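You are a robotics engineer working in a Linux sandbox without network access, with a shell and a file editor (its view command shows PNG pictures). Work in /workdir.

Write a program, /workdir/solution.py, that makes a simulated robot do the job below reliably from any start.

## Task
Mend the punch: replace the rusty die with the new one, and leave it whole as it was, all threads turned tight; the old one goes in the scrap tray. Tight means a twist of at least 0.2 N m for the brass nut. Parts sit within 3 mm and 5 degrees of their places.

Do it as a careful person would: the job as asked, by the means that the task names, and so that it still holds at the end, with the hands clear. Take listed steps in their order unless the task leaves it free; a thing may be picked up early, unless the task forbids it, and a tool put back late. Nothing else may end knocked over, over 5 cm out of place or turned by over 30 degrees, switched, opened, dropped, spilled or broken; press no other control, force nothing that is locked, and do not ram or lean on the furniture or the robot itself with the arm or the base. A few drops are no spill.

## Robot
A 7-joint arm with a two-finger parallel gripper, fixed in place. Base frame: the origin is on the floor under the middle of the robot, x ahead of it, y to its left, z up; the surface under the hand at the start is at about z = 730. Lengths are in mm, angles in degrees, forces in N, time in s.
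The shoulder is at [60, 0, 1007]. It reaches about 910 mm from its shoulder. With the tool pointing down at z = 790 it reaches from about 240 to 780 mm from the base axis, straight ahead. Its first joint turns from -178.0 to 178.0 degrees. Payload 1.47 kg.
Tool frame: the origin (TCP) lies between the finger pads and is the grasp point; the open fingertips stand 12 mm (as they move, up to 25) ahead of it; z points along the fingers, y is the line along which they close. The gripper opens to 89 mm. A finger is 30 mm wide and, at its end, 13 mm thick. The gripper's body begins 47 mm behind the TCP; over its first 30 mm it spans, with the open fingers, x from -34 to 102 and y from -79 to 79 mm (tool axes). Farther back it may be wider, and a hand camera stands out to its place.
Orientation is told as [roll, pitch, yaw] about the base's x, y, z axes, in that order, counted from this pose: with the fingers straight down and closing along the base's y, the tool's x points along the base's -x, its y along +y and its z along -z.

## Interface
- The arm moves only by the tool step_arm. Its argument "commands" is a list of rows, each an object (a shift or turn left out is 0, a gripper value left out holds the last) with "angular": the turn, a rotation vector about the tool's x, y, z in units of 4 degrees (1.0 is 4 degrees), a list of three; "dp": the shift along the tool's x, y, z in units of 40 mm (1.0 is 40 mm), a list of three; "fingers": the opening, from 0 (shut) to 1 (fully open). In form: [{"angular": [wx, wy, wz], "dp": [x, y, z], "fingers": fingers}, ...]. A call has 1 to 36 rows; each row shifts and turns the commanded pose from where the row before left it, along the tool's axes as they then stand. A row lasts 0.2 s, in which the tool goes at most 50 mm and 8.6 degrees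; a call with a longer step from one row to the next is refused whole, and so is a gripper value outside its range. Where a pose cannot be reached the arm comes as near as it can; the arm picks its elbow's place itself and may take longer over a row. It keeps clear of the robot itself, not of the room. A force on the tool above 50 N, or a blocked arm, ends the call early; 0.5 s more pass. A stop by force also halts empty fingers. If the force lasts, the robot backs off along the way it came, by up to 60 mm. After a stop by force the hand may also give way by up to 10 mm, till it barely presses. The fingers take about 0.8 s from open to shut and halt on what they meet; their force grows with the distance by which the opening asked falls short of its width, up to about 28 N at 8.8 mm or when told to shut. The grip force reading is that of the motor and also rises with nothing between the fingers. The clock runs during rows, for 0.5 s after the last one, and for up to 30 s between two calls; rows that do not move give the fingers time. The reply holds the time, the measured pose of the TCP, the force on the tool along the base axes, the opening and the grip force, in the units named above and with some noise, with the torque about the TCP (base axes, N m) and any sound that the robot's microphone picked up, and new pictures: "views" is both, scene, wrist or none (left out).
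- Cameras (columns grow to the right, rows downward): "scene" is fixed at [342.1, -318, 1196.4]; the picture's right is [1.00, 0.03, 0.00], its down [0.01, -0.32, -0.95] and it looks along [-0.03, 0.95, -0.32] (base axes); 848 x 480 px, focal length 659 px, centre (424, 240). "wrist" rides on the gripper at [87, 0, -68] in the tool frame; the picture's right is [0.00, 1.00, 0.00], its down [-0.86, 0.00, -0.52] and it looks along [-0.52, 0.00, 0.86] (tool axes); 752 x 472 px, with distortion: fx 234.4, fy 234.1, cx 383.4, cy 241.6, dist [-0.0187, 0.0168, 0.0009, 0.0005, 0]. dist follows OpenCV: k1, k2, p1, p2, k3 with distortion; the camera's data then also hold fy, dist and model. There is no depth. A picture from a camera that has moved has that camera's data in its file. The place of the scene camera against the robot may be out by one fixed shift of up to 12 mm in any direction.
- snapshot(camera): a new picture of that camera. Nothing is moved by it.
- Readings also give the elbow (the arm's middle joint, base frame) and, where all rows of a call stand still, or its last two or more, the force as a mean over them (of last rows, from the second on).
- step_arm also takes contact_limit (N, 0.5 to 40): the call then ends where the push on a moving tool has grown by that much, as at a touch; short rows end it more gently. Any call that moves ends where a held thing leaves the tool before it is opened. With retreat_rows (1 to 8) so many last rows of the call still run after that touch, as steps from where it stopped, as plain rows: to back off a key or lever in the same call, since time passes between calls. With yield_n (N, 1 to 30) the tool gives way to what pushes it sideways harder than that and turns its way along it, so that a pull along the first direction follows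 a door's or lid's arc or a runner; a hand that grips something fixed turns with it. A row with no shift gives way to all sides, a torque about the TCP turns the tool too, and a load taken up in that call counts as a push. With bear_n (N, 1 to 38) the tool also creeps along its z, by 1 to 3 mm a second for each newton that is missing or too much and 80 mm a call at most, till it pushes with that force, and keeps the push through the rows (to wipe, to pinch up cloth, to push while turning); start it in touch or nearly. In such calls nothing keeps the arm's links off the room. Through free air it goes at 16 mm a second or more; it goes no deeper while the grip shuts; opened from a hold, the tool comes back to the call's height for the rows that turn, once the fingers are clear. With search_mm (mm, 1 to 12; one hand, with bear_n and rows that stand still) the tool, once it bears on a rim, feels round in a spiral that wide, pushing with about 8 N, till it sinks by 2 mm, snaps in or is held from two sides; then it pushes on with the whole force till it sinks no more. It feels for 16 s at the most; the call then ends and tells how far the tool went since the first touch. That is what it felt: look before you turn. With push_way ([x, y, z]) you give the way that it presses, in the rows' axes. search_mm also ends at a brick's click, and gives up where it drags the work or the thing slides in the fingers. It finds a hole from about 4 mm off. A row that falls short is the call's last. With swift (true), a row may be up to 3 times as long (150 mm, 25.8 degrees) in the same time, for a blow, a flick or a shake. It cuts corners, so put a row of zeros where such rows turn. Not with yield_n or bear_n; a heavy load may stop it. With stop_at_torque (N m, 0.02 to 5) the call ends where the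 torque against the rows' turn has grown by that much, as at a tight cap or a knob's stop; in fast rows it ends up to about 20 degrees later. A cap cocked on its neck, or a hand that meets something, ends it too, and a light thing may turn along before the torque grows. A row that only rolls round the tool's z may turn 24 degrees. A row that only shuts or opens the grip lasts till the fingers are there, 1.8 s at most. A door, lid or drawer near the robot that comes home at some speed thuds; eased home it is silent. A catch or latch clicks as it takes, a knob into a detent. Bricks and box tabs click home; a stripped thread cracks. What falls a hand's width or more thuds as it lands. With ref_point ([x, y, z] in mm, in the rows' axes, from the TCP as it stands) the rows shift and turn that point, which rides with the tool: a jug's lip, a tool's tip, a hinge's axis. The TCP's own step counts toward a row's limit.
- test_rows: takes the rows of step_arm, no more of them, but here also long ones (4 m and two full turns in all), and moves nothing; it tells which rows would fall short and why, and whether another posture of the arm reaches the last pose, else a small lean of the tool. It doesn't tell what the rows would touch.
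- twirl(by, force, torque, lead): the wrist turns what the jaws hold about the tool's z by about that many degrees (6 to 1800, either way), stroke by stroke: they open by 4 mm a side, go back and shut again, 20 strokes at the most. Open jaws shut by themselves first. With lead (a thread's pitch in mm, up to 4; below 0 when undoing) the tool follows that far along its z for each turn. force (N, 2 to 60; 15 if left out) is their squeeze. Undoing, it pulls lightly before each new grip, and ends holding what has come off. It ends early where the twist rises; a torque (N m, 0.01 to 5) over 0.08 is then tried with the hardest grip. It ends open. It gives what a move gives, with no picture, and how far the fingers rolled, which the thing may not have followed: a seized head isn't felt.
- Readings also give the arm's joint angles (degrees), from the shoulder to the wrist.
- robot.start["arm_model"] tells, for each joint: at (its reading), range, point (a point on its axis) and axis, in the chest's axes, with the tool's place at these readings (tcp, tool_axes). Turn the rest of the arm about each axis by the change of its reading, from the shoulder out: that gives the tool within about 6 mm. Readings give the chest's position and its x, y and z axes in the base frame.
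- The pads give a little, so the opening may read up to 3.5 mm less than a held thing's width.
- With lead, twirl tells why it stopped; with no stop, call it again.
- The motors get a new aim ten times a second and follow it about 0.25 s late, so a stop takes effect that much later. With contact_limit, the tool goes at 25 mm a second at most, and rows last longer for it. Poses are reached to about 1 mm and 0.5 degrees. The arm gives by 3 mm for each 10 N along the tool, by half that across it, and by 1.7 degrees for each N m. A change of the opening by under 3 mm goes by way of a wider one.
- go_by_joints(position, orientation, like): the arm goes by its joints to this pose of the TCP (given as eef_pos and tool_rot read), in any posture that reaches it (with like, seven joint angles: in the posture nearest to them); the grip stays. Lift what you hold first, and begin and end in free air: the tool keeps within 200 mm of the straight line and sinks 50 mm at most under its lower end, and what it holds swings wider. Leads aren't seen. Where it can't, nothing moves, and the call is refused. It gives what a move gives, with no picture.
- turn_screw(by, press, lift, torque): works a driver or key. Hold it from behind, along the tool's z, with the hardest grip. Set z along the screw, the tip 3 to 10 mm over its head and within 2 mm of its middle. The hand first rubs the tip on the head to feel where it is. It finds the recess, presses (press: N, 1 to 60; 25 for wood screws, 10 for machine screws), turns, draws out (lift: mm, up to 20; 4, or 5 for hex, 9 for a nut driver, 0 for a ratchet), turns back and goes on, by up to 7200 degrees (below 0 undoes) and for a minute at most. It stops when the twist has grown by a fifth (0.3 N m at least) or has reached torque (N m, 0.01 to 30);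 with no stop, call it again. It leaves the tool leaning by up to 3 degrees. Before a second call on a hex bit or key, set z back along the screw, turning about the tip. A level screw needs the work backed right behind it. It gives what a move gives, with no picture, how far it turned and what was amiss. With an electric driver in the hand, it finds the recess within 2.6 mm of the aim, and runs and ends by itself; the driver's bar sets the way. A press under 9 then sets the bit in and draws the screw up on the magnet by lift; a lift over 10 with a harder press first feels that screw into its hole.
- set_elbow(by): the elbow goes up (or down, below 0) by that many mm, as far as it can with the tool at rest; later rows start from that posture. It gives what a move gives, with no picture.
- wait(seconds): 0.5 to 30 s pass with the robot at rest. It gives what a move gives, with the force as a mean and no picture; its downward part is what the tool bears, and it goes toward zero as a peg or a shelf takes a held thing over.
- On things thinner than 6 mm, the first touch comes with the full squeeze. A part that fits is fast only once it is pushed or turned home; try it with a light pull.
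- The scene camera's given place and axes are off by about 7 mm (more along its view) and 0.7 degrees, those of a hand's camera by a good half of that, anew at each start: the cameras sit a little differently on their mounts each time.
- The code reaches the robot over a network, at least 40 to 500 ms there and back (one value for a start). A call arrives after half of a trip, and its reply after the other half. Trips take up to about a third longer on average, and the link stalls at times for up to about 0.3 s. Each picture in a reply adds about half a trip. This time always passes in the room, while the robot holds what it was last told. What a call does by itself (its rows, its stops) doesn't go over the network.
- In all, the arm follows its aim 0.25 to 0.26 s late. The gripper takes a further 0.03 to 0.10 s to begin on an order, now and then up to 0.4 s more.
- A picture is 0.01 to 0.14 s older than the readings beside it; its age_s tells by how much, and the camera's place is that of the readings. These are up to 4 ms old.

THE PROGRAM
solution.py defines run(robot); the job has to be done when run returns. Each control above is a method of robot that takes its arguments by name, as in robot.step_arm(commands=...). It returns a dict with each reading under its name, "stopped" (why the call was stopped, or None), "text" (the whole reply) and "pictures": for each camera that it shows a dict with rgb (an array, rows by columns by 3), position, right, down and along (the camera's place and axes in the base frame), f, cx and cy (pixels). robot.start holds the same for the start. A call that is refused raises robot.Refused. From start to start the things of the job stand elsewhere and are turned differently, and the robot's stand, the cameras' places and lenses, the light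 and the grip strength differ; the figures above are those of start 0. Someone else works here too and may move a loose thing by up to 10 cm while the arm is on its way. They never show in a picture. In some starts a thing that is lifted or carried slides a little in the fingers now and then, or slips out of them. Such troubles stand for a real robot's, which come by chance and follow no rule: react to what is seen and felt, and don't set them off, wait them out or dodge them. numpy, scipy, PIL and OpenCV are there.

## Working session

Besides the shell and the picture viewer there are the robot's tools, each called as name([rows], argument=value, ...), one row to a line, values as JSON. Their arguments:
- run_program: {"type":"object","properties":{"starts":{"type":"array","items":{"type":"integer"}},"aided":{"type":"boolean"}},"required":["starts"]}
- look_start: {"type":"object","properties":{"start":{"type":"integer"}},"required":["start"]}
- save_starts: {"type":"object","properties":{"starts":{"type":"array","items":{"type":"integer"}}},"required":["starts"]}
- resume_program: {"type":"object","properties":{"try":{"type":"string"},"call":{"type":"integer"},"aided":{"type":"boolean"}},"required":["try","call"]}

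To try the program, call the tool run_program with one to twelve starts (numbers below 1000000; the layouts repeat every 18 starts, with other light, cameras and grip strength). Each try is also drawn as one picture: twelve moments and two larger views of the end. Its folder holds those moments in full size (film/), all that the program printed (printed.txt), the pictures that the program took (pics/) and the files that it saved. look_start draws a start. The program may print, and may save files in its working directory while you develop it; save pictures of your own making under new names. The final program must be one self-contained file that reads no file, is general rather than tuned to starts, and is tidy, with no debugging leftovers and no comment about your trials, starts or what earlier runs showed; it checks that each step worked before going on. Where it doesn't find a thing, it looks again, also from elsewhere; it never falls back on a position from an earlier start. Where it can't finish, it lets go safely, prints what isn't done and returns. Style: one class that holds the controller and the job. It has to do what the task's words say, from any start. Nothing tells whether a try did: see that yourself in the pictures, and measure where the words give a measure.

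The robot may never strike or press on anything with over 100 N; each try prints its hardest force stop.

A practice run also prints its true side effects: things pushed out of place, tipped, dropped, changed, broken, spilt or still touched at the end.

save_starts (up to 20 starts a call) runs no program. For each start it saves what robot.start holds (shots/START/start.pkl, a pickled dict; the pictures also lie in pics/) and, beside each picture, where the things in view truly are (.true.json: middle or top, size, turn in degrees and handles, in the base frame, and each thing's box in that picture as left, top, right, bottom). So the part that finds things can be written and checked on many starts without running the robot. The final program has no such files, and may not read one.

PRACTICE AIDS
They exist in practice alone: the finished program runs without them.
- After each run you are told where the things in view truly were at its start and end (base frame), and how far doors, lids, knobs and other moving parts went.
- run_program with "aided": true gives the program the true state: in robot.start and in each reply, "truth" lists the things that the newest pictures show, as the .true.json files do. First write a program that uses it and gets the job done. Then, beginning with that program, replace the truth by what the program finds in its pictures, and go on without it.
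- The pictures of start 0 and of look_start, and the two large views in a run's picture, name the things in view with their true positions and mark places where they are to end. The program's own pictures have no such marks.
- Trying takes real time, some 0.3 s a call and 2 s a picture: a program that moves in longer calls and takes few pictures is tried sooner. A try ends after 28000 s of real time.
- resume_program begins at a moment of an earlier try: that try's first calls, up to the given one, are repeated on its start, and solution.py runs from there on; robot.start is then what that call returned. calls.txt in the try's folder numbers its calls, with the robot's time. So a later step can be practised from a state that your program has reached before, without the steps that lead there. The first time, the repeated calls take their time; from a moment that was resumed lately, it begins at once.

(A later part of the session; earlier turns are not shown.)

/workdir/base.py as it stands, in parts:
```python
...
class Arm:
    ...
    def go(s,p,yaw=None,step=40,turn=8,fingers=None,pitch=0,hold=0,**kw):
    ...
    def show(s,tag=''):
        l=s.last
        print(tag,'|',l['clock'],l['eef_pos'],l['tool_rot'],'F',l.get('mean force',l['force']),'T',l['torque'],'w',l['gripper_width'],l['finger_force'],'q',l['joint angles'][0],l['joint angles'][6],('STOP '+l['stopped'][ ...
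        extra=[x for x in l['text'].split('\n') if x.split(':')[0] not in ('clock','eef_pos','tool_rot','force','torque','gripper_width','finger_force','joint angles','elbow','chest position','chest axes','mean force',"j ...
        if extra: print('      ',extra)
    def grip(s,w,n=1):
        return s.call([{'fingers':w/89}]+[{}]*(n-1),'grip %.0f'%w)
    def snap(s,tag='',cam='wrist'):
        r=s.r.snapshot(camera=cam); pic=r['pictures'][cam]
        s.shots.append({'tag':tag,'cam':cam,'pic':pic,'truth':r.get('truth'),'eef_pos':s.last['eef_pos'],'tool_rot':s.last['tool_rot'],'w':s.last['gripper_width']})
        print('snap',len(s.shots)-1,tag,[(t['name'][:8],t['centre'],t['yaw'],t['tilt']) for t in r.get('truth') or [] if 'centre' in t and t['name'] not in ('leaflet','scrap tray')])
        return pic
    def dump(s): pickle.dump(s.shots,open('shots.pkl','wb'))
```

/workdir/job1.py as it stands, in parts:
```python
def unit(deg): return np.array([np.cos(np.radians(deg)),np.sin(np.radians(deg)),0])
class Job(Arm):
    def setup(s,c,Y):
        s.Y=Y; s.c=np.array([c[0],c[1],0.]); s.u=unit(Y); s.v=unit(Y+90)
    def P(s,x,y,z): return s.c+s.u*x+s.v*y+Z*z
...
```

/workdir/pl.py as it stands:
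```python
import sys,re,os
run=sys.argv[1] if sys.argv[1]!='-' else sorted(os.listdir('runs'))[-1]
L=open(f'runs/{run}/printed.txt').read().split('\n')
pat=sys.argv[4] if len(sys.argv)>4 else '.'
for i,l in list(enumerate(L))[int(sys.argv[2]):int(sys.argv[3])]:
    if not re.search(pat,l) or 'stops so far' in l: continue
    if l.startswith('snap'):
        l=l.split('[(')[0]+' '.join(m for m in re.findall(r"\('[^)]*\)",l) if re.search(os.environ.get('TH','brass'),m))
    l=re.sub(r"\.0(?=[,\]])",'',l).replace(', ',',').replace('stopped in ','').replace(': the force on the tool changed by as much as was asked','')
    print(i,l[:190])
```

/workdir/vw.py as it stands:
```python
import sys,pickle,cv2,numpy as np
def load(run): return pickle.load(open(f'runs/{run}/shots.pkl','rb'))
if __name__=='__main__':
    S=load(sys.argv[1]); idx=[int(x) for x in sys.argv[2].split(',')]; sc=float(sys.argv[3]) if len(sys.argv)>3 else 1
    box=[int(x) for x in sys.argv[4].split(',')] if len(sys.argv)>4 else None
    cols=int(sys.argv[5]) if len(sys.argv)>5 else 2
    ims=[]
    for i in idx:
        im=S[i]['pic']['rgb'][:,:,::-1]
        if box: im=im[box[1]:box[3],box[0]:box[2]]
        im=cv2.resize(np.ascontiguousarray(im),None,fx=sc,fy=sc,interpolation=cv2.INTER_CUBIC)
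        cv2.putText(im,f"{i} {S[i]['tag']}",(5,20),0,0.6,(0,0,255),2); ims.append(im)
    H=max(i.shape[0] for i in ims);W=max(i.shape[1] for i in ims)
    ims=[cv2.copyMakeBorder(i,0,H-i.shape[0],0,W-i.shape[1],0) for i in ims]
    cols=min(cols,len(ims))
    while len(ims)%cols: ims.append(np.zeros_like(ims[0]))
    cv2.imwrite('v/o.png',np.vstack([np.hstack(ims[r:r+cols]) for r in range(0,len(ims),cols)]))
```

```bash
cd /workdir; sed -n '1,/^def run/p' job1.py | head -n -1 > jobcls.py; cat > main.py <<'EOF'
def run(robot):
    a=Job(robot); a.setup((304.05,431.3),-45); P=a.P; Y=a.Y
    def views(tag,x,y,z,yaws=(0,)):
        for d in yaws:
            a.go(P(x,y,z)+unit(Y+d)*40,Y+d); a.snap(tag)
    def weigh():
        a.last=robot.wait(seconds=1.5); a.show('weigh')
    # head
    a.go(P(0,0,850),Y,fingers=62/89); a.go(P(0,0,810)); a.go(P(0,0,809)); weigh(); a.grip(0,2); a.snap('head gripped')
    a.go(P(0,0,865),step=8,contact_limit=14); weigh(); a.snap('head up')
    a.go(P(0,0,900)); a.snap('head up')
    H=(-170,-40); a.go(P(*H,880)); a.go(P(*H,780)); a.snap('head low'); a.go(P(*H,755),step=3,contact_limit=3); a.snap('head touch'); a.grip(62,2); a.go(P(*H,850),step=15); a.grip(89)
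    views('head',*H,830,(0,-90)); a.go(P(*H,880),Y)
    views('pad on',0,0,850,(0,-90))
    a.go(P(0,0,850),Y,fingers=66/89); a.go(P(0,0,797)); a.go(P(0,0,795)); weigh(); a.grip(0,2); a.snap('pad gripped')
    a.go(P(0,0,850),step=8,contact_limit=14); weigh(); a.snap('pad up')
    a.go(P(0,0,880)); D=(240,-20); a.go(P(*D,870)); a.go(P(*D,768)); a.go(P(*D,745),step=3,contact_limit=3); a.grip(66,2); a.go(P(*D,830),step=15); a.grip(89)
    views('pad',*D,810,(0,-90)); a.go(P(*D,880),Y)
    views('rusty',0,0,850,(0,-90))
    a.go(P(0,0,850),Y,fingers=66/89); a.go(P(0,0,785)); a.go(P(0,0,779),step=3,contact_limit=4); weigh(); a.grip(0,2); a.snap('rusty gripped')
    a.go(P(0,0,850),step=8,contact_limit=14); weigh(); a.snap('rusty up')
    t=np.array([205,686,0.]); a.go(t+Z*850); a.snap('over tray'); a.go(t+Z*775); a.go(t+Z*750,step=3,contact_limit=3); a.grip(66,2); a.go(t+Z*850); a.snap('in tray'); a.grip(89)
    views('nest',0,0,850,(0,-90,180)); a.snap('nest','scene')
    a.go(P(60,0,830),Y,pitch=0); a.snap('nest'); a.go(P(0,-90,830),Y-90); a.snap('nest')
    a.dump()
EOF
cat base.py jobcls.py main.py > solution.py
```

```text
(no output)
```

resume_program(try="019_start0", call=160, aided=true)

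```text
start 0: the program ran to its end; ended at 372 s after 81 calls; force stops 0; side effects: none; picture: runs/020_start0/film.png
truly, at the start (base frame, mm): die middle [464.0, 469.0, 739.0], turned -152.0 degrees; stripper pad middle [304.0, 431.0, 777.0], turned -45.0 degrees; punch head middle [304.0, 431.0, 795.0], turned -45.0 degrees; brass nut middle [269.0, 467.0, 803.0], turned -45.0 degrees; brass nut middle [339.0, 396.0, 803.0], turned -45.0 degrees; rusty die middle [304.0, 431.0, 761.0], turned -45.0 degrees; scrap tray top [205.0, 686.0, 734.0], turned -45.0 degrees
truly, at the end (base frame, mm): die middle [464.0, 469.0, 739.0], turned -152.0 degrees; punch head middle [155.0, 522.0, 752.0], turned -45.0 degrees; brass nut middle [415.0, 351.0, 737.0], turned -90.0 degrees; brass nut middle [380.0, 316.0, 737.0], turned -29.0 degrees; scrap tray middle [205.0, 686.0, 745.0], turned -45.0 degrees; leaflet middle [579.0, 583.0, 863.0], turned -47.0 degrees
05, -0.07] T [-0.01, -0.03, -0.02] w 88.3 0.0 q 70.4 -51.0 
go [332.3 403.  850. ] | 355.6 [332.1, 400.9, 849.9] [0.0, 0.0, -45.2] F [-0.2, -0.1, 0.0] T [0.01, 0.01, -0.04] w 88.3 0.1 q 35.8 -74.5 
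snap 19 nest [('die', [464.0, 469.0, 739.0], -152.0, 0), ('stripper', [203.0, 687.0, 762.0], -45.0, 5), ('punch he', [155.0, 522.0, 752.0], -45.0, 0), ('brass nu', [415.0, 351.0, 737.0], -90.0, 0), ('brass nu', [380.0, 316.0, 737.0], -29.0, 0), ('rusty di', [203.0, 687.0, 743.0], -45.0, 0)]
go [275.8 403.  850. ] | 359.6 [277.5, 402.6, 849.6] [0.0, 0.0, -134.8] F [0.6, 0.2, -0.6] T [-0.02, 0.01, 0.02] w 88.3 0.1 q 45.9 18.7 
snap 20 nest [('die', [464.0, 469.0, 739.0], -152.0, 0), ('stripper', [203.0, 687.0, 762.0], -45.0, 5), ('punch he', [155.0, 522.0, 752.0], -45.0, 0), ('brass nu', [415.0, 351.0, 737.0], -90.0, 0), ('brass nu', [380.0, 316.0, 737.0], -29.0, 0), ('rusty di', [203.0, 687.0, 743.0], -45.0, 0)]
go [275.8 459.6 850. ] | 362.8 [275.6, 460.2, 848.9] [0.3, -0.1, 135.0] F [-1.1, -0.1, -0.1] T [0.0, -0.02, 0.02] w 88.3 0.0 q 56.9 112.0 
snap 21 nest [('die', [464.0, 469.0, 739.0], -152.0, 0), ('stripper', [203.0, 687.0, 762.0], -45.0, 5), ('punch he', [155.0, 522.0, 752.0], -45.0, 0), ('brass nu', [415.0, 351.0, 737.0], -90.0, 0), ('brass nu', [380.0, 316.0, 737.0], -29.0, 0), ('rusty di', [203.0, 687.0, 743.0], -45.0, 0)]
snap 22 nest [('die', [464.0, 469.0, 739.0], -152.0, 0), ('stripper', [203.0, 687.0, 762.0], -45.0, 5), ('punch he', [155.0, 522.0, 752.0], -45.0, 0), ('brass nu', [415.0, 351.0, 737.0], -90.0, 0), ('brass nu', [380.0, 316.0, 737.0], -29.0, 0), ('rusty di', [203.0, 687.0, 743.0], -45.0, 0)]
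go [346.5 388.9 830. ] | 368.3 [347.8, 388.3, 832.7] [0.4, -0.2, -44.9] F [0.4, 0.7, 0.6] T [0.02, 0.03, -0.03] w 88.3 0.1 q 28.7 -74.7 
snap 23 nest [('die', [464.0, 469.0, 739.0], -152.0, 0), ('stripper', [203.0, 687.0, 762.0], -45.0, 5), ('punch he', [155.0, 522.0, 752.0], -45.0, 0), ('brass nu', [415.0, 351.0, 737.0], -90.0, 0), ('brass nu', [380.0, 316.0, 737.0], -29.0, 0), ('rusty di', [203.0, 687.0, 743.0], -45.0, 0)]
go [240.4 367.7 830. ] | 371.5 [239.9, 367.7, 828.8] [-0.1, 0.0, -134.8] F [-0.9, 0.3, -0.3] T [0.0, 0.01, 0.03] w 88.3 0.0 q 39.8 19.6 
snap 24 nest [('die', [464.0, 469.0, 739.0], -152.0, 0), ('stripper', [203.0, 687.0, 762.0], -45.0, 5), ('punch he', [155.0, 522.0, 752.0], -45.0, 0), ('brass nu', [415.0, 351.0, 737.0], -90.0, 0), ('brass nu', [380.0, 316.0, 737.0], -29.0, 0), ('rusty di', [203.0, 687.0, 743.0], -45.0, 0)]
```

```bash
cd /workdir; TH='stripper|punch|rusty' python pl.py 020_start0 0 70 | cut -c1-200; python vw.py 020_start0 0,1,4,5,6,7,8,9,10 0.7 0,0,752,472 3
```

```text
0 go [304.  431.3 850. ] | 253.7 [302.8,431.2,850.9] [-0.1,0.2,-45] F [-0.8,-0.3,0.8] T [0.03,-0.01,-0.01] w 62.0 0.1 q 43.0 -70.3 
1 go [304.  431.3 810. ] | 254.7 [303.6,431.5,811] [-0.2,0.2,-45] F [-0.3,0.5,-0.1] T [0.02,0.01,0.03] w 62.0 0.0 q 43.5 -68.8 
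2 go [304.  431.3 809. ] | 255.6 [303.8,431.6,809.4] [0.2,-0.2,-45] F [0.1,-0.9,-0.5] T [0.06,-0.02,0] w 62.0 0.0 q 43.8 -68.1 
3 weigh | 257.6 [303.7,431.7,809.4] [0.2,-0.1,-45] F [0.08,-0.02,-0.08] T [-0.01,0,0] w 62.0 0.0 q 43.8 -68.1 
4 grip 0 | 259.6 [303.8,431.8,809.5] [0.2,-0.1,-45] F [0.13,0.02,0.11] T [-0.04,-0.01,-0.01] w 44.1 27.6 q 43.8 -68.1 
5 snap 0 head gripped ('stripper',[304,431,777],-45,0) ('punch he',[304,431,795],-45,0) ('rusty di',[304,431,761],-45,0)
6 go [304.  431.3 865. ] | 262.6 [304,431.3,864] [0.2,-0.1,-45] F [0.4,0.1,-3] T [-0.02,0.07,-0.02] w 44.1 28.2 q 42.4 -70.3 
7 weigh | 264.7 [304.1,431.2,863.9] [0.2,-0.1,-45] F [0.06,0.15,-2.78] T [0,-0.02,-0.02] w 44.1 27.5 q 42.4 -70.3 
8 snap 1 head up ('stripper',[304,431,777],-45,0) ('punch he',[305,431,850],-45,0) ('rusty di',[304,431,761],-45,0)
9 go [304.  431.3 900. ] | 265.9 [304.3,430.8,900.4] [-0.2,0.2,-45] F [0.6,-0.1,-1.6] T [0,-0.01,0] w 44.1 27.5 q 41.6 -72.0 
10 snap 2 head up ('stripper',[304,431,777],-45,0) ('punch he',[305,430,886],-45,1) ('rusty di',[304,431,761],-45,0)
11 go [155.6 523.2 880. ] | 267.9 [157.4,524,880.6] [0,-0.2,-45] F [0.2,-0.6,-3.1] T [-0.08,0.01,0.03] w 44.1 28.1 q 58.2 -49.1 
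12 go [155.6 523.2 780. ] | 269.2 [153.7,523.2,779.2] [0.1,0,-45.1] F [0.1,0.2,-3] T [-0.02,0,0.01] w 44.1 27.9 q 60.3 -44.4 
13 snap 3 head low ('stripper',[304,431,777],-45,0) ('punch he',[154,522,765],-45,0) ('rusty di',[304,431,761],-45,0)
14 go [155.6 523.2 755. ] | 271.4 [154.1,522.7,766.6] [0,-0.1,-45.1] F [0.2,0.4,-2.8] T [0.02,-0.03,-0.01] w 44.1 28.5 q 60.5 -43.9 STOP row 7: the force on the tool changed by as much as was a
15 snap 4 head touch ('stripper',[304,431,777],-45,0) ('punch he',[155,522,753],-45,0) ('rusty di',[304,431,761],-45,0)
16 grip 62 | 272.8 [154.2,522.8,766.7] [0,-0.1,-45.1] F [0,0.07,-0.44] T [0.03,0.04,-0.01] w 61.6 0.1 q 60.5 -43.9 
17 go [155.6 523.2 850. ] | 274.6 [154.4,524.1,850.5] [0,-0.1,-45] F [0.4,0.4,0.6] T [0.01,-0.03,-0.01] w 61.6 0.1 q 57.7 -47.3 
18 grip 89 | 275.8 [154.4,524.1,850.6] [-0.2,0.1,-45] F [0.01,0.06,0.06] T [0.02,0,0.01] w 89.1 0.0 q 57.5 -47.6 
19 go [183.8 494.9 830. ] | 276.8 [184.3,494.7,831] [-0.2,0.2,-45] F [-0.1,-0.5,-0.5] T [-0.02,-0.01,-0.01] w 89.1 0.1 q 53.5 -51.8 
20 snap 5 head ('stripper',[304,431,777],-45,0) ('punch he',[155,522,752],-45,0) ('rusty di',[304,431,761],-45,0)
21 go [127.3 494.9 830. ] | 280.0 [128.2,493.4,827.6] [-0.1,0.3,-135.4] F [-0.2,-0.2,-0.5] T [0.03,-0.03,-0.03] w 89.1 0.0 q 69.4 41.7 
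22 snap 6 head ('stripper',[304,431,777],-45,0) ('punch he',[155,522,752],-45,0) ('rusty di',[304,431,761],-45,0)
23 go [155.6 523.2 880. ] | 283.2 [155.1,523.8,880.6] [0,-0.4,-44.6] F [0.1,-0.2,-0.1] T [-0.04,0.01,0.01] w 89.1 0.0 q 57.7 -48.8 
24 go [332.3 403.  850. ] | 285.0 [331.6,402.2,849.3] [0,0.2,-44.9] F [0.2,0.2,-0.5] T [-0.02,-0.01,0.02] w 89.1 0.1 q 38.7 -75.6 
25 snap 7 pad on ('stripper',[304,431,777],-45,0) ('punch he',[155,522,752],-45,0) ('rusty di',[304,431,761],-45,0)
26 go [275.8 403.  850. ] | 288.2 [275.2,403.8,850.9] [0.1,0.2,-135.3] F [0,0.1,0.9] T [0.04,0.02,-0.01] w 89.1 0.1 q 49.0 19.2 
27 snap 8 pad on ('stripper',[304,431,777],-45,0) ('punch he',[155,522,752],-45,0) ('rusty di',[304,431,761],-45,0)
28 go [304.  431.3 850. ] | 291.4 [303.8,432.8,848.5] [-0.3,-0.1,-44.9] F [-0.3,0.5,0.7] T [0.02,-0.03,-0.04] w 65.6 0.1 q 43.2 -70.1 
29 go [304.  431.3 797. ] | 292.4 [304.4,431.1,796.6] [0.1,0.3,-45] F [0.2,1,-0.4] T [-0.01,-0.04,0.01] w 65.6 0.0 q 43.6 -68.2 
30 go [304.  431.3 795. ] | 293.2 [304.1,430.9,795.4] [-0.3,-0.1,-45] F [0,0.2,-0.2] T [0.01,0.02,-0.02] w 65.6 0.1 q 43.9 -67.8 
31 weigh | 295.3 [304.2,431.1,795.6] [-0.2,-0.1,-45] F [-0.06,-0.06,0.26] T [0,0.01,-0.05] w 65.6 0.0 q 43.9 -67.8 
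32 grip 0 | 296.8 [304.2,431.1,795.8] [-0.2,0,-45] F [-0.02,0.03,0.07] T [0.05,0.02,0.01] w 49.8 27.4 q 43.8 -67.9 
33 snap 9 pad gripped ('stripper',[304,431,777],-45,0) ('punch he',[155,522,752],-45,0) ('rusty di',[304,431,761],-45,0)
34 go [304.  431.3 850. ] | 299.7 [303.4,431.5,850.6] [0.3,-0.3,-45] F [-0.5,0.4,-0.9] T [-0.03,-0.03,-0.01] w 49.8 27.7 q 42.7 -69.4 
35 weigh | 301.8 [303.3,431.3,850.1] [0.2,-0.3,-45] F [0.08,-0.16,-0.62] T [-0.01,-0.02,-0.01] w 49.8 27.6 q 42.7 -69.4 
36 snap 10 pad up ('stripper',[303,431,831],-45,1) ('punch he',[155,522,752],-45,0) ('rusty di',[304,431,761],-45,0)
37 go [304.  431.3 880. ] | 302.9 [304.9,431.8,880.9] [-0.1,0,-45] F [0.4,-0.1,0.6] T [-0.03,0,0.01] w 40.8 1.8 q 41.8 -71.1 
38 go [459.6 247.5 870. ] | 303.9 [327.9,409.3,878.8] [-0.1,-0.2,-45.5] F [3.7,-2.2,-0.1] T [0.18,0.35,0.01] w 0.3 20.8 q 39.2 -74.3 STOP row 3: the held thing left the tool; the commanded pose
39 go [459.6 247.5 768. ] | 305.8 [456.3,250.7,768.3] [-0.1,0,-45.1] F [-0.1,-0.1,0.8] T [0,0,0.02] w 0.3 20.8 q 22.6 -98.2 
40 go [459.6 247.5 745. ] | 307.8 [457.4,249.5,754.4] [-0.1,-0.2,-45.1] F [0,0.8,1.1] T [0.01,0,0] w 0.3 20.2 q 22.8 -97.6 STOP row 7: the force on the tool changed by as much as was aske
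41 grip 66 | 309.4 [457.2,249.2,754.6] [0.2,0.1,-45.1] F [0.05,0,0.52] T [0.02,-0.03,0.05] w 66.3 0.0 q 22.4 -98.1 
42 go [459.6 247.5 830. ] | 311.2 [460.1,248.3,829.8] [0.2,0.1,-45.1] F [-1,0,0.5] T [-0.01,-0.03,0] w 66.3 0.1 q 20.5 -100.7 
43 grip 89 | 312.4 [460.4,248.4,830] [-0.1,-0.3,-45.1] F [-0.05,-0.13,0.15] T [0,0.02,-0.02] w 88.5 0.0 q 20.7 -100.1 
44 go [487.9 219.2 810. ] | 313.4 [486.9,219.5,809.1] [-0.1,0.5,-45] F [-0.6,0.7,-0.4] T [-0.02,0.01,-0.03] w 88.5 0.1 q 17.4 -105.3 
45 snap 11 pad ('stripper',[304,431,777],-45,0) ('punch he',[155,522,752],-45,0) ('rusty di',[304,431,761],-45,0)
46 go [431.3 219.2 810. ] | 316.6 [432.4,218.4,810.6] [0.3,0.4,-135] F [0.1,-0.4,0.2] T [0.04,0,0.01] w 88.5 0.1 q 28.6 -13.9 
47 snap 12 pad ('stripper',[304,431,777],-45,0) ('punch he',[155,522,752],-45,0) ('rusty di',[304,431,761],-45,0)
48 go [459.6 247.5 880. ] | 319.8 [460.1,247.9,878.8] [-0.5,0,-44.9] F [1.1,-0.2,-0.6] T [0.02,0.02,0.01] w 88.5 0.1 q 22.5 -102.1 
49 go [332.3 403.  850. ] | 321.7 [331.9,404,851.1] [0.1,0.1,-45.1] F [1,-0.9,-0.1] T [0.04,-0.03,0.02] w 88.5 0.1 q 37.0 -74.7 
50 snap 13 rusty ('stripper',[304,431,777],-45,0) ('punch he',[155,522,752],-45,0) ('rusty di',[304,431,761],-45,0)
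51 go [275.8 403.  850. ] | 324.9 [275.6,403.3,849.8] [0.1,0.2,-134.9] F [-0.4,-0.6,-0.1] T [0.02,0.02,-0.01] w 88.5 0.1 q 47.2 19.1 
52 snap 14 rusty ('stripper',[304,431,777],-45,0) ('punch he',[155,522,752],-45,0) ('rusty di',[304,431,761],-45,0)
53 go [304.  431.3 850. ] | 328.0 [304.7,430.9,850.3] [-0.1,0.1,-45.2] F [-0.9,1.1,0.3] T [-0.01,-0.01,-0.01] w 66.1 0.0 q 41.8 -69.9 
54 go [304.  431.3 785. ] | 329.0 [304.3,432.3,785.6] [-0.1,0.1,-45.1] F [0.4,0.1,-0.2] T [-0.02,-0.01,0.03] w 66.1 0.1 q 43.1 -66.8 
55 go [304.  431.3 779. ] | 330.2 [304.4,429,778] [-0.1,0.1,-45.2] F [-0.3,-0.3,0.8] T [-0.01,-0.02,0] w 66.1 0.1 q 43.0 -66.6 
56 weigh | 332.3 [304.4,429.1,778.2] [-0.1,0.1,-45.2] F [0.14,-0.01,-0.05] T [0.01,-0.03,-0.01] w 66.1 0.0 q 43.0 -66.6 
57 grip 0 | 334.2 [304.5,429.7,778.6] [0.3,-0.1,-45.1] F [0.28,1.35,0.94] T [0.22,0.05,0.11] w 49.9 27.5 q 43.2 -66.2 
58 snap 15 rusty gripped ('stripper',[304,431,777],-45,0) ('punch he',[155,522,752],-45,0) ('rusty di',[304,431,761],-45,0)
59 go [304.  431.3 850. ] | 337.9 [303.4,430.4,848.9] [-0.1,-0.2,-45.1] F [-0.6,-0.6,-3.6] T [0.02,0.04,0.03] w 49.9 27.9 q 41.3 -69.2 
60 weigh | 340.0 [303.6,430.7,849.3] [0,-0.2,-45.1] F [-0.04,-0.11,-3.61] T [0.01,-0.01,0] w 49.9 28.1 q 41.3 -69.2 
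61 snap 16 rusty up ('stripper',[302,432,848],-45,0) ('punch he',[155,522,752],-45,0) ('rusty di',[303,432,832],-45,0)
62 go [205. 686. 850.] | 342.9 [206,685.8,851.3] [-0.1,0.1,-45.2] F [0.1,-0.2,-3.7] T [0.02,-0.01,-0.01] w 49.9 27.2 q 70.0 -51.1 
63 snap 17 over tray ('stripper',[205,687,850],-45,0) ('punch he',[155,522,752],-45,0) ('rusty di',[205,687,834],-45,0)
64 go [205. 686. 775.] | 344.9 [205.4,687.4,775.2] [-0.1,0.1,-45.2] F [-0.4,0,-3.8] T [-0.03,-0.02,0.02] w 49.9 27.9 q 69.8 -50.3 
65 go [205. 686. 750.] | 346.9 [204.4,686,760.7] [0,0,-45.2] F [-0.2,0.2,-1.2] T [0.01,-0.04,-0.01] w 49.9 27.7 q 69.7 -50.0 STOP row 7: the force on the tool changed by as much as was aske
66 grip 66 | 348.3 [203.4,686,760.7] [0,0,-45.2] F [0.04,-0.19,-0.39] T [0.02,-0.03,-0.01] w 65.6 0.0 q 69.8 -49.9 
67 go [205. 686. 850.] | 350.3 [205,688.5,849.3] [-0.1,0,-45.2] F [-1.4,-0.3,-0.2] T [0,0,-0.01] w 65.6 0.1 q 70.4 -51.0 
68 snap 18 in tray ('stripper',[203,687,762],-45,5) ('punch he',[155,522,752],-45,0) ('rusty di',[203,687,743],-45,0)
69 grip 89 | 352.6 [204.9,688.7,850.4] [0,0,-45.2] F [-0.16,0.05,-0.07] T [-0.01,-0.03,-0.02] w 88.3 0.0 q 70.4 -51.0 
```

View /workdir/v/o.png

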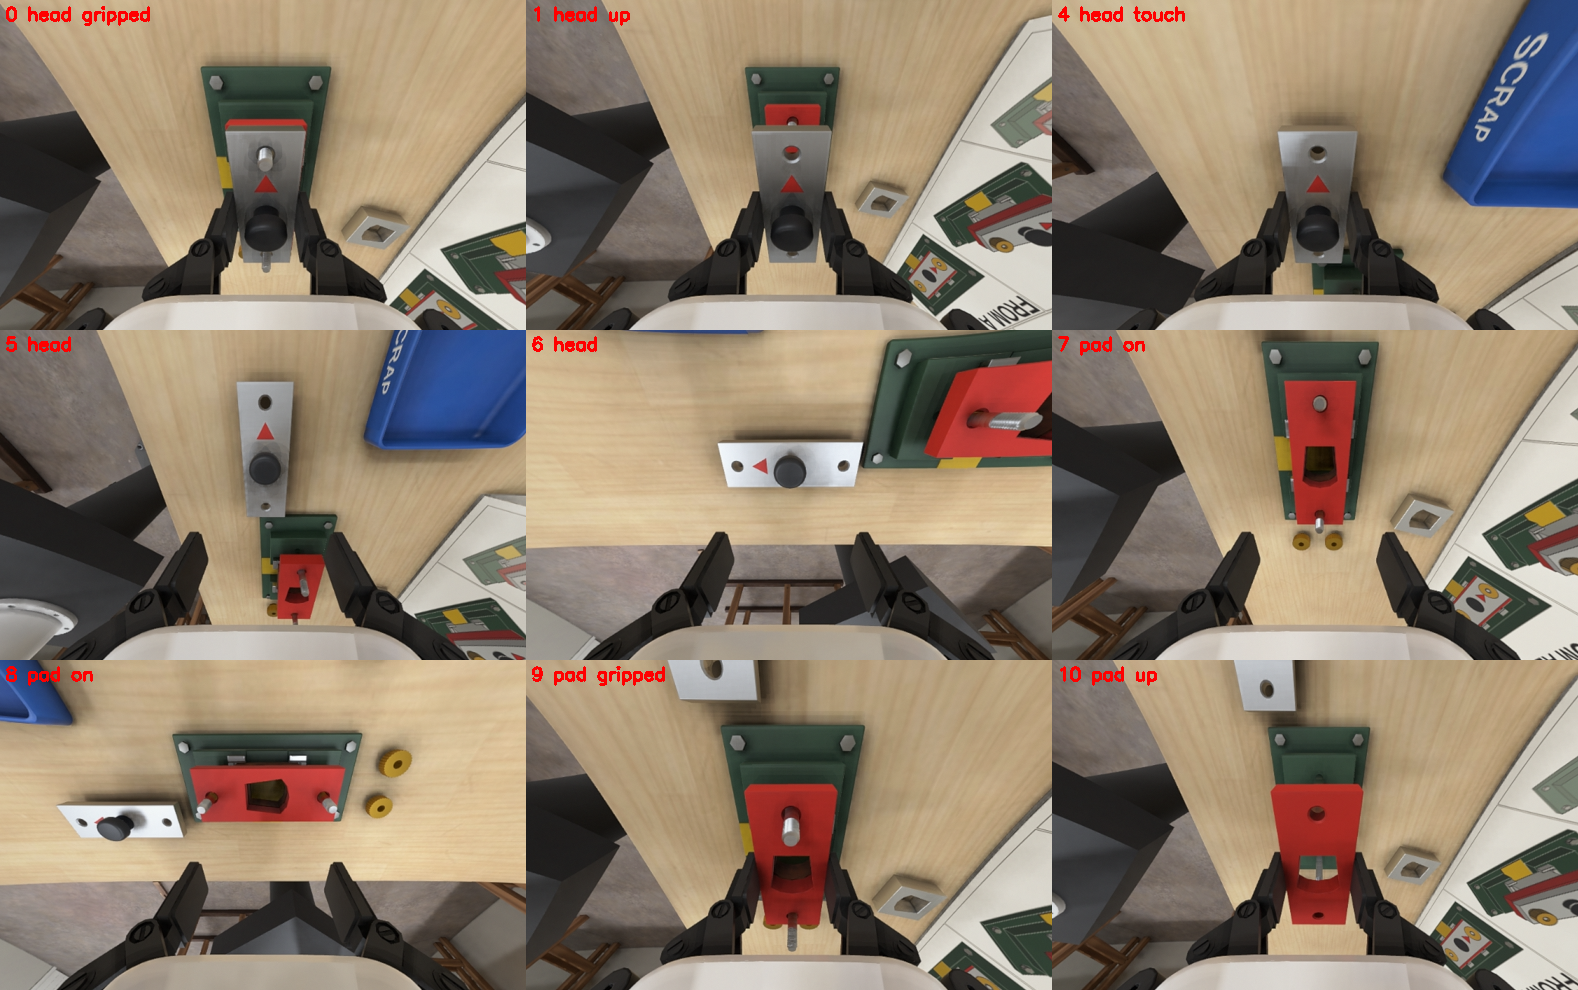

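```bash
cd /workdir; python vw.py 020_start0 19,20,21,23,24,17 1.6 150,0,600,330 2
```

```text
(no output)
```

View /workdir/v/o.png

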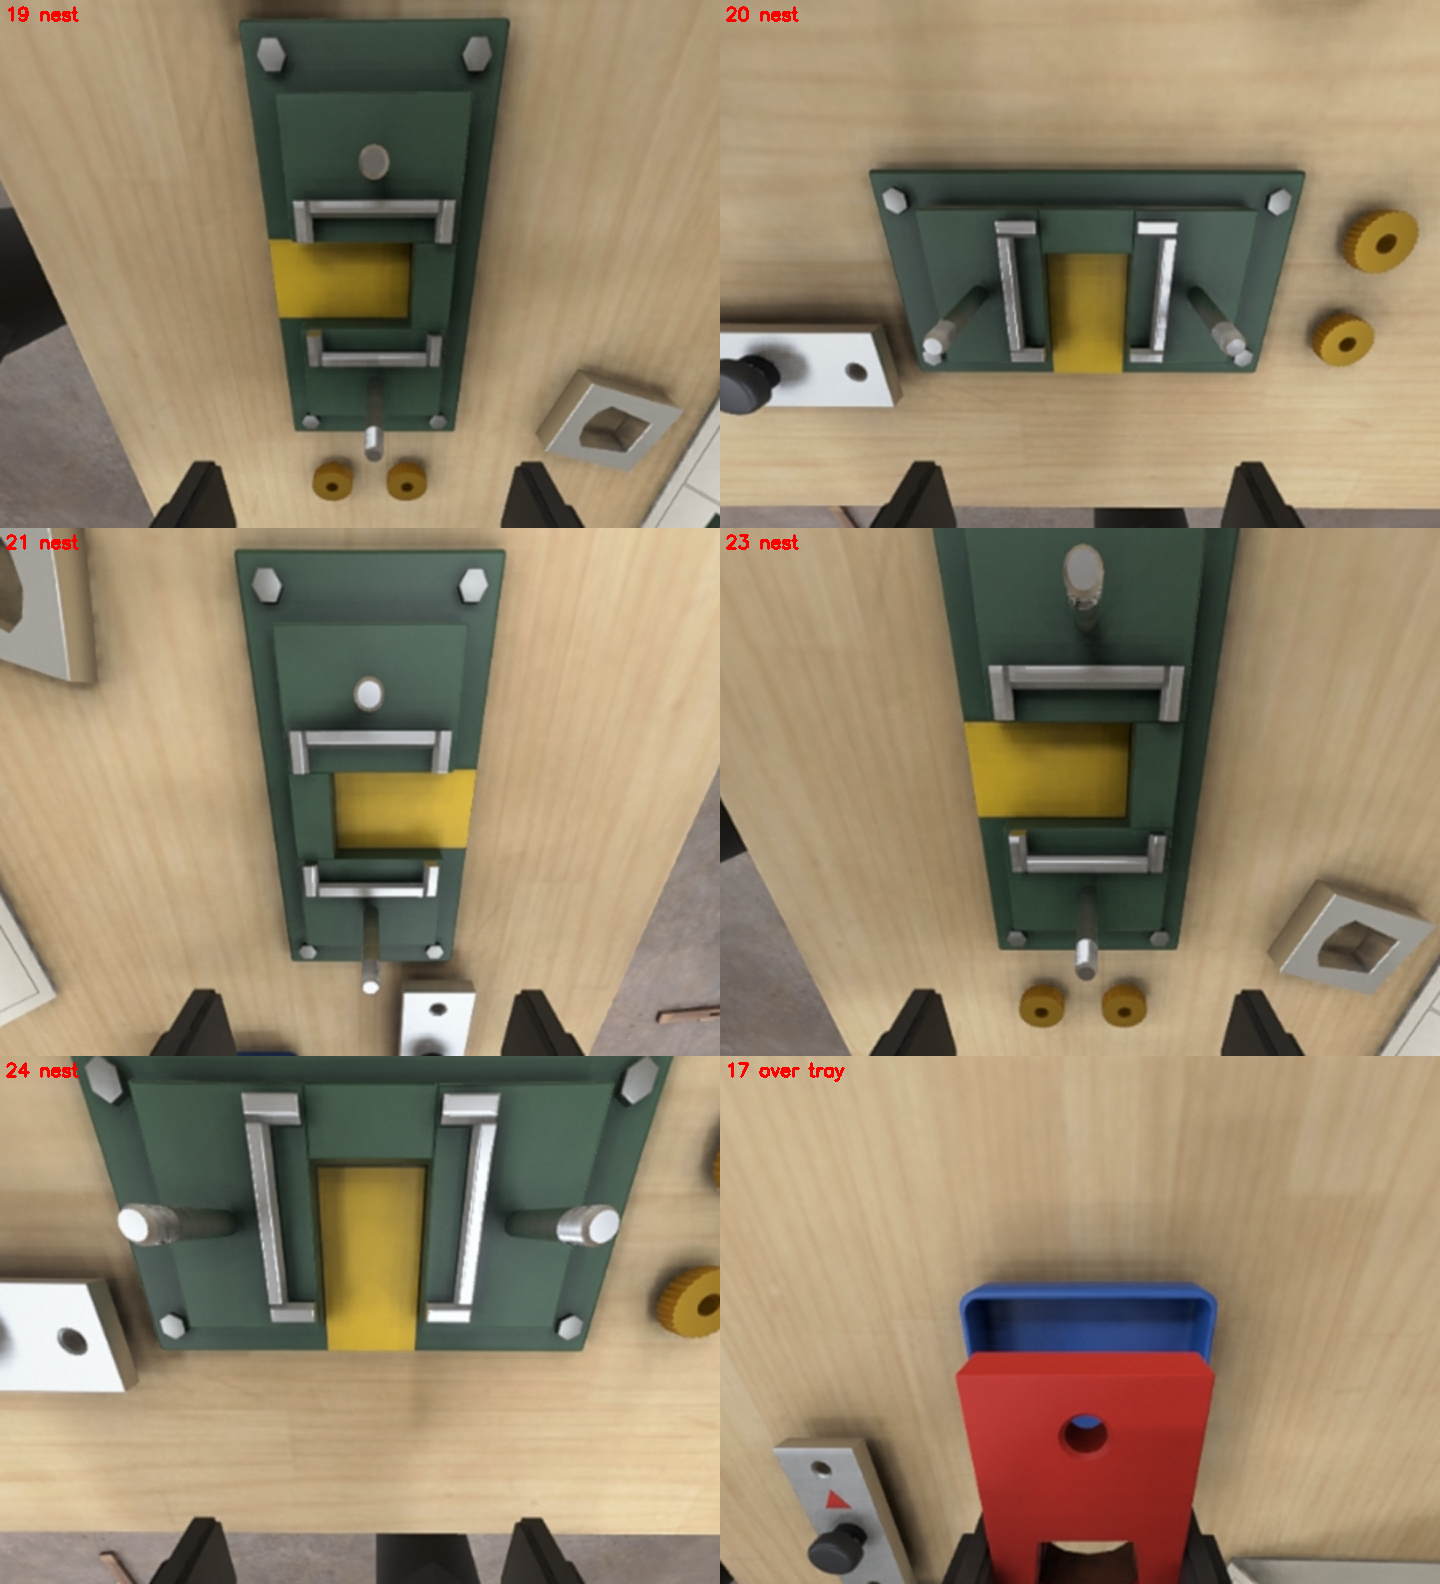

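```bash
cd /workdir; python - <<'EOF'
import pickle,json,numpy as np,glob
s=pickle.load(open('shots/3/start.pkl','rb'))
print(s['arm_model']); print(s['text']); print(s.keys())
for i in range(18):
    s=pickle.load(open(f'shots/{i}/start.pkl','rb'))
    T={}
    for f in glob.glob(f'shots/{i}/pics/*.true.json'):
        j=json.load(open(f)); 
        for t in (j if isinstance(j,list) else j.get('things',j)):
            if 'centre' in t: T[t['name']]=t
    h=T['punch head']; Y=np.radians(h['yaw']); A=np.array([[np.cos(Y),np.sin(Y)],[-np.sin(Y),np.cos(Y)]]); c=np.array(h['centre'][:2])
    f=lambda n:(np.round(A@(np.array(T[n]['centre'][:2])-c)).astype(int).tolist(),int(T[n]['yaw']-h['yaw']),int(np.linalg.norm(np.array(T[n]['centre'][:2])-[60,0]))) if n in T else None
    print(i,s['chest position'],s['eef_pos'],c,h['yaw'],int(np.linalg.norm(c-[60,0])),'die',f('die'),'tray',f('scrap tray'),'leaf',f('leaflet'))
EOF
```

```text
{'at': [30.43, -1.27, 0.63, 106.86, 0.01, 74.41, -148.95], 'range': [[-175.0, 175.0], [-116.0, 118.0], [-175.0, 175.0], [-3.0, 181.0], [-175.0, 175.0], [-95.0, 178.0], [-175.0, 175.0]], 'point': [[60.0, 0.0, 0.0], [60.0, 0.0, 0.0], [54.4, -3.3, 292.9], [99.4, 23.8, 294.1], [399.8, 204.7, 276.7], [399.8, 204.7, 276.7], [464.9, 243.9, 179.7]], 'axis': [[0.0, 0.0, 1.0], [-0.5064, 0.8623, 0.0], [-0.0191, -0.0112, 0.9998], [-0.5159, 0.8566, -0.0002], [0.8252, 0.4969, -0.2687], [-0.5159, 0.8567, -0.0001], [0.0, -0.0001, -1.0]], 'slides': [False, False, False, False, False, False, False], 'tcp': [464.9, 243.9, 29.9], 'tool_axes': [[-1.0, -0.0002, 0.0], [-0.0002, 1.0, -0.0001], [0.0, -0.0001, -1.0]]}
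clock: 0.0
eef_pos: [464.9, 243.8, 1036.7]
tool_rot: [0.0, 0.0, 0.0]
force: [-0.6, 0.4, 1.0]
torque: [-0.01, 0.0, 0.01]
gripper_width: 88.9
finger_force: 0.0
joint angles: [30.4, -1.3, 0.6, 106.9, 0.0, 74.4, -149.0]
elbow: [99.4, 25.5, 1301.8]
chest position: [0.0, -0.1, 1007.0]
chest axes: [[1.0, 0.0002, 0.0], [-0.0002, 1.0, 0.0], [0.0, 0.0, 1.0]]
dict_keys(['stopped', 'text', 'clock', 'eef_pos', 'tool_rot', 'force', 'torque', 'gripper_width', 'finger_force', 'joint angles', 'elbow', 'chest position', 'chest axes', 'pictures', 'arm_model'])
0 [-0.0, -0.0, 1007.0] [125.7, 350.1, 1043.2] [304. 431.] -45.0 495 die ([86, 140], -107, 619) tray None leaf None
1 [0.1, -0.0, 1006.8] [-31.0, 529.1, 1013.1] [198. 537.] -45.0 554 die ([228, 39], 184, 518) tray ([13, 134], -85, 668) leaf None
2 [-0.1, -0.0, 1006.9] [-130.4, 347.4, 1092.4] [163. 502.] -45.0 512 die ([192, 59], -70, 494) tray None leaf None
3 [0.0, -0.1, 1007.0] [464.9, 243.8, 1036.7] [339. 537.] -45.0 605 die ([139, 129], -58, 707) tray None leaf None
4 [-0.1, -0.0, 1006.9] [132.7, 428.8, 1067.5] [127. 537.] -45.0 541 die ([84, 135], 195, 614) tray None leaf None
5 [-0.0, 0.1, 1007.1] [360.7, 290.4, 1107.1] [304. 431.] -45.0 495 die ([172, 132], 95, 610) tray None leaf None
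6 [0.0, 0.0, 1006.8] [-155.9, 373.0, 1083.4] [198. 537.] -45.0 554 die ([257, 115], -25, 593) tray None leaf None
7 [-0.0, -0.1, 1007.0] [-140.9, 405.0, 1018.0] [163. 502.] -45.0 512 die ([235, 69], 5, 499) tray None leaf None
8 [0.1, -0.0, 1006.9] [-1.8, 465.8, 1048.5] [233. 431.] -45.0 464 die ([55, -100], -39, 350) tray ([-250, 110], 0, 689) leaf None
9 [-0.2, 0.1, 1006.9] [428.7, 148.4, 1004.7] [420. 290.] -90.0 462 die ([188, 108], -61, 478) tray ([52, 138], -84, 551) leaf ([-42, 355], 4, 788)
10 [0.1, -0.1, 1006.8] [466.3, 32.1, 1058.7] [420. 240.] -90.0 432 die ([145, 104], 216, 473) tray None leaf ([-31, 319], 4, 731)
11 [0.0, 0.0, 1007.0] [281.2, 336.9, 1027.8] [304. 502.] -45.0 558 die ([177, -40], 211, 487) tray None leaf None
12 [-0.2, 0.1, 1007.2] [255.1, 358.1, 1077.7] [198. 467.] -45.0 486 die ([-38, 163], 157, 649) tray None leaf None
13 [0.1, 0.0, 1006.9] [-44.9, 453.3, 1073.8] [269. 396.] -45.0 447 die ([216, -101], 118, 337) tray ([-250, 110], 0, 660) leaf None
14 [0.0, 0.0, 1006.9] [-79.1, 503.8, 1039.3] [304. 502.] -45.0 558 die ([166, 107], 17, 634) tray None leaf None
15 [0.1, -0.0, 1007.3] [373.9, 381.2, 1074.7] [233. 502.] -45.0 530 die ([262, -52], -110, 426) tray None leaf ([74, 363], 5, 854)
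16 [-0.1, -0.0, 1006.8] [291.2, 260.2, 1016.9] [420. 190.] -90.0 407 die ([223, 68], 170, 429) tray ([-250, 110], 0, 643) leaf ([100, 231], 5, 597)
17 [0.0, -0.1, 1007.0] [194.8, 365.1, 1051.2] [269. 537.] -45.0 576 die ([282, 177], -73, 706) tray None leaf None
```

```bash
cd /workdir; cat > meas.py <<'EOF'
import numpy as np, cv2, pickle
from scipy.spatial.transform import Rotation as Rot
from scipy.optimize import least_squares
from scipy.ndimage import map_coordinates
from vw import load
def project(pic,P,m=np.zeros(6)):
    A=np.array([pic['right'],pic['down'],pic['along']],float)
    C=((P-np.array(pic['position']))@A.T-m[:3])@Rot.from_rotvec(np.radians(m[3:])).as_matrix()
    x,y=C[...,0]/C[...,2],C[...,1]/C[...,2]
    k1,k2,p1,p2,k3=pic.get('dist',[0]*5); r=x*x+y*y; f=1+r*(k1+r*(k2+r*k3))
    return np.stack([pic['cx']+pic['f']*(x*f+2*p1*x*y+p2*(r+2*x*x)),pic['cy']+pic.get('fy',pic['f'])*(y*f+p1*(r+2*y*y)+2*p2*x*y)],-1)
def frame(x,y,yaw,z=730): return Rot.from_euler('z',yaw,degrees=True).as_matrix(),np.array([x,y,z],float)
def ortho(pic,F,z,ex,ey,res,m):
    u,v=np.meshgrid(np.arange(-ex,ex+1e-6,res),np.arange(ey,-ey-1e-6,-res))
    q=project(pic,np.stack([u,v,np.full_like(u,z)],-1)@F[0].T+F[1],m).astype(np.float32)
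    return cv2.remap(pic['rgb'],q[...,0],q[...,1],cv2.INTER_CUBIC)
def grid(im,ex,ey,res,step=10):
    im=im[:,:,::-1].copy()
    for u in range(-int(ex)//step*step,int(ex)+1,step):
        c=int(round((u+ex)/res)); cv2.line(im,(c,0),(c,8),(0,0,255)); cv2.putText(im,str(u),(c-10,20),0,0.35,(0,0,255))
        for v in range(-int(ey)//step*step,int(ey)+1,step): cv2.circle(im,(c,int(round((ey-v)/res))),1,(255,0,255),-1)
    for v in range(-int(ey)//step*step,int(ey)+1,step): cv2.putText(im,str(v),(0,int((ey-v)/res)+4),0,0.35,(0,0,255))
    return im
def peak(pic,P,D,m,rng):
    q=project(pic,P,m); t=project(pic,P+0.1*D,m)-q; t/=np.linalg.norm(t,axis=1,keepdims=True); n=np.c_[t[:,1],-t[:,0]]
    s=np.arange(-rng-1,rng+1.01,0.5); im=pic['rgb'].astype(np.float32)
    pr=sum(cv2.remap(im,*[(q[:,None,k]+n[:,None,k]*s+t[:,None,k]*o).astype(np.float32) for k in (0,1)],cv2.INTER_LINEAR) for o in (-1,0,1))/3
    g=np.linalg.norm(pr[:,2:]-pr[:,:-2],axis=2); s=s[1:-1]
    pk=(g[:,1:-1]>=g[:,:-2])&(g[:,1:-1]>=g[:,2:]); sc=g[:,1:-1]*pk*np.exp(-0.5*(s[1:-1]/rng)**2*2)
    i=sc.argmax(1)+1; r=np.arange(len(q)); a,b,c=g[r,i-1],g[r,i],g[r,i+1]
    off=s[i]+0.25*(a-c)/np.minimum(a-2*b+c,-1e-6)
    ok=(sc.max(1)>8)&(q[:,0]>3)&(q[:,0]<748)&(q[:,1]>3)&(q[:,1]<400)
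    return q+n*off[:,None],n,ok
def circle(x,y,z,r,n=32):
    a=np.arange(n)*2*np.pi/n; return np.c_[x+r*np.cos(a),y+r*np.sin(a),np.full(n,z)],np.c_[-np.sin(a),np.cos(a),0*a]
def line(a,b,n=20):
    a,b=np.array(a,float),np.array(b,float); t=(np.arange(n)+.5)/n
    return a+(b-a)*t[:,None],np.tile((b-a)/np.linalg.norm(b-a),(n,1))
def cat(L): return np.vstack([l[0] for l in L]),np.vstack([l[1] for l in L])
def fit(jobs,par,free,rngs=(8,6,4,3,2,2)):
    """jobs: list of (pic, fn(par)->(P,D))"""
    par=dict(par); M=lambda p:np.array([p['m%d'%i] for i in range(6)])
    for rng in rngs:
        obs=[peak(pic,*fn(par),M(par),rng) for pic,fn in jobs]
        def res(x):
            p={**par,**dict(zip(free,x))}
            return np.concatenate([((project(pic,fn(p)[0],M(p))-q)*n).sum(1)[ok] for (pic,fn),(q,n,ok) in zip(jobs,obs)])
        r=least_squares(res,[par[k] for k in free],loss='cauchy',f_scale=rng/5); par.update(zip(free,r.x))
    print('n',len(r.fun),'med',np.median(abs(r.fun)).round(3),{k:round(float(par[k]),2) for k in free}); return par
def draw(jobs,par,box=(150,0,600,330),sc=2,cols=2):
    ims=[]
    for pic,fn in jobs:
        im=cv2.resize(pic['rgb'][box[1]:box[3],box[0]:box[2],::-1].copy(),None,fx=sc,fy=sc,interpolation=cv2.INTER_CUBIC)
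        for q in project(pic,fn(par)[0],np.array([par['m%d'%i] for i in range(6)])): cv2.circle(im,tuple(np.round(((q-box[:2]+.5)*sc-.5)*16).astype(int).tolist()),12,(255,0,255),-1,cv2.LINE_AA,4)
        ims.append(im)
    while len(ims)%cols: ims.append(0*ims[0])
    cv2.imwrite('v/o.png',np.vstack([np.hstack(ims[i:i+cols]) for i in range(0,len(ims),cols)]))
EOF
python - <<'EOF'
from meas import *
S=load('007_start0'); N=load('020_start0')
F=frame(304.05,431.3,-45); m=np.zeros(6)
a=[grid(ortho(N[i]['pic'],F,z,110,70,0.3,m),110,70,0.3) for i,z in ((19,8),(20,8),(21,8),(20,22))]
cv2.imwrite('v/o.png',np.vstack([np.hstack(a[:2]),np.hstack(a[2:])]))
EOF
```

```text
(no output)
```

View /workdir/v/o.png

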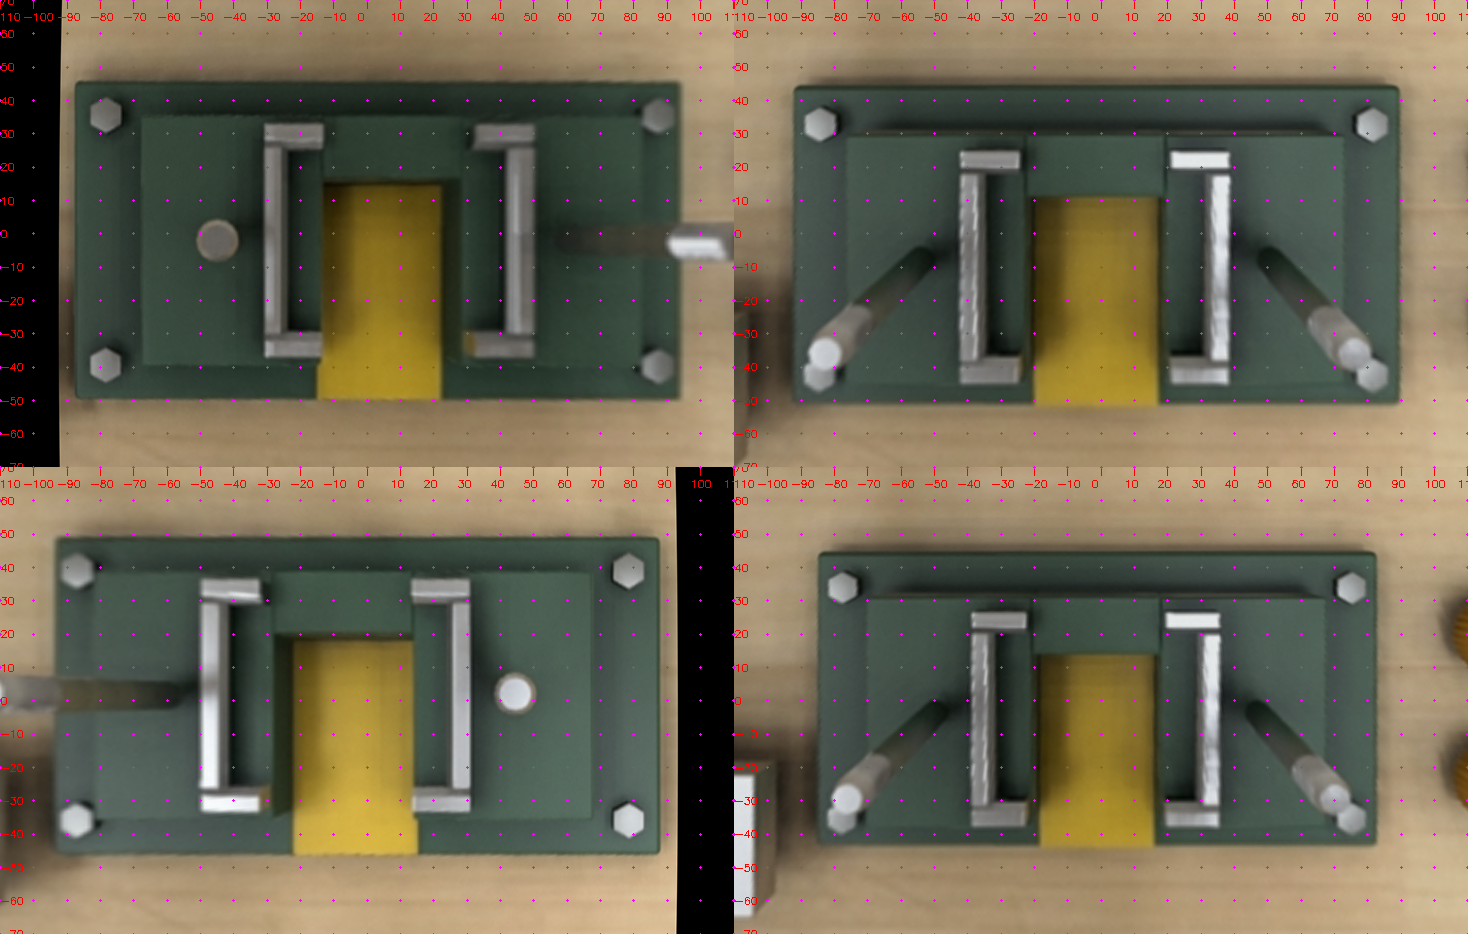

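```bash
cd /workdir; cat > m1.py <<'EOF'
from meas import *
S=load('007_start0'); N=load('020_start0')
def W(p,L):
    R,t=frame(p['x'],p['y'],p['yaw']); P,D=cat(L); return P@R.T+t,D@R.T
def rect(a,b,z,n=16): return [line((-a,b,z),(a,b,z),2*n),line((-a,-b,z),(a,-b,z),2*n),line((a,-b,z),(a,b,z),n),line((-a,-b,z),(-a,b,z),n)]
def bare(p): return W(p,rect(p['L'],p['W'],p['zb'])+[circle(s*p['su'],t*p['sv'],p['zs'],p['rs'],12) for s in (1,-1) for t in (1,-1)]+[circle(s*p['pu'],0,p['zp'],p['rp'],16) for s in (1,-1)])
def whole(p): return W(p,rect(p['L'],p['W'],p['zb'])+[circle(s*p['pu'],0,p['zn'],p['rn'],40) for s in (1,-1)]+[circle(s*p['pu'],0,p['zq'],p['rq'],16) for s in (1,-1)])
par=dict(x=304.05,y=431.3,yaw=-45,L=90,W=47,zb=8,su=81,sv=37,zs=11,rs=4.5,pu=50,zp=80,rp=3.3,zn=80.5,rn=13.3,zq=80.5,rq=4,m0=2,m1=-2.5,m2=1.5,m3=0,m4=0,m5=0)
jobs=[(N[i]['pic'],bare) for i in (19,20,21,23,24)]+[(S[i]['pic'],whole) for i in range(7)]
cam=['m%d'%i for i in range(6)]
if __name__=='__main__':
    par=fit(jobs,par,['m0','m1','m2'],(10,8,6))
    par=fit(jobs,par,cam+['x','y','yaw','L','W'],(5,4,3))
    par=fit(jobs,par,[k for k in par if k not in('zn',)],(3,2,2,1.5))
    pickle.dump(par,open('par0.pkl','wb'))
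    draw([jobs[i] for i in (1,3,6,7)],par,sc=1.7)
EOF
python m1.py
```

```text
n 2079 med 1.156 {'m0': 1.66, 'm1': -3.0, 'm2': 0.1}
n 2129 med 0.35 {'m0': 1.68, 'm1': -1.33, 'm2': -7.48, 'm3': -0.1, 'm4': 0.05, 'm5': -0.15, 'x': 303.71, 'y': 431.09, 'yaw': -44.9, 'L': 94.04, 'W': 49.39}
n 2127 med 0.208 {'x': 303.75, 'y': 431.08, 'yaw': -45.02, 'L': 95.04, 'W': 49.91, 'zb': 6.23, 'su': 84.09, 'sv': 38.11, 'zs': 11.48, 'rs': 4.76, 'pu': 50.1, 'zp': 80.15, 'rp': 2.97, 'rn': 13.14, 'zq': 81.01, 'rq': 4.14, 'm0': 1.78, 'm1': -1.01, 'm2': -7.96, 'm3': 0.05, 'm4': -0.01, 'm5': -0.04}
```

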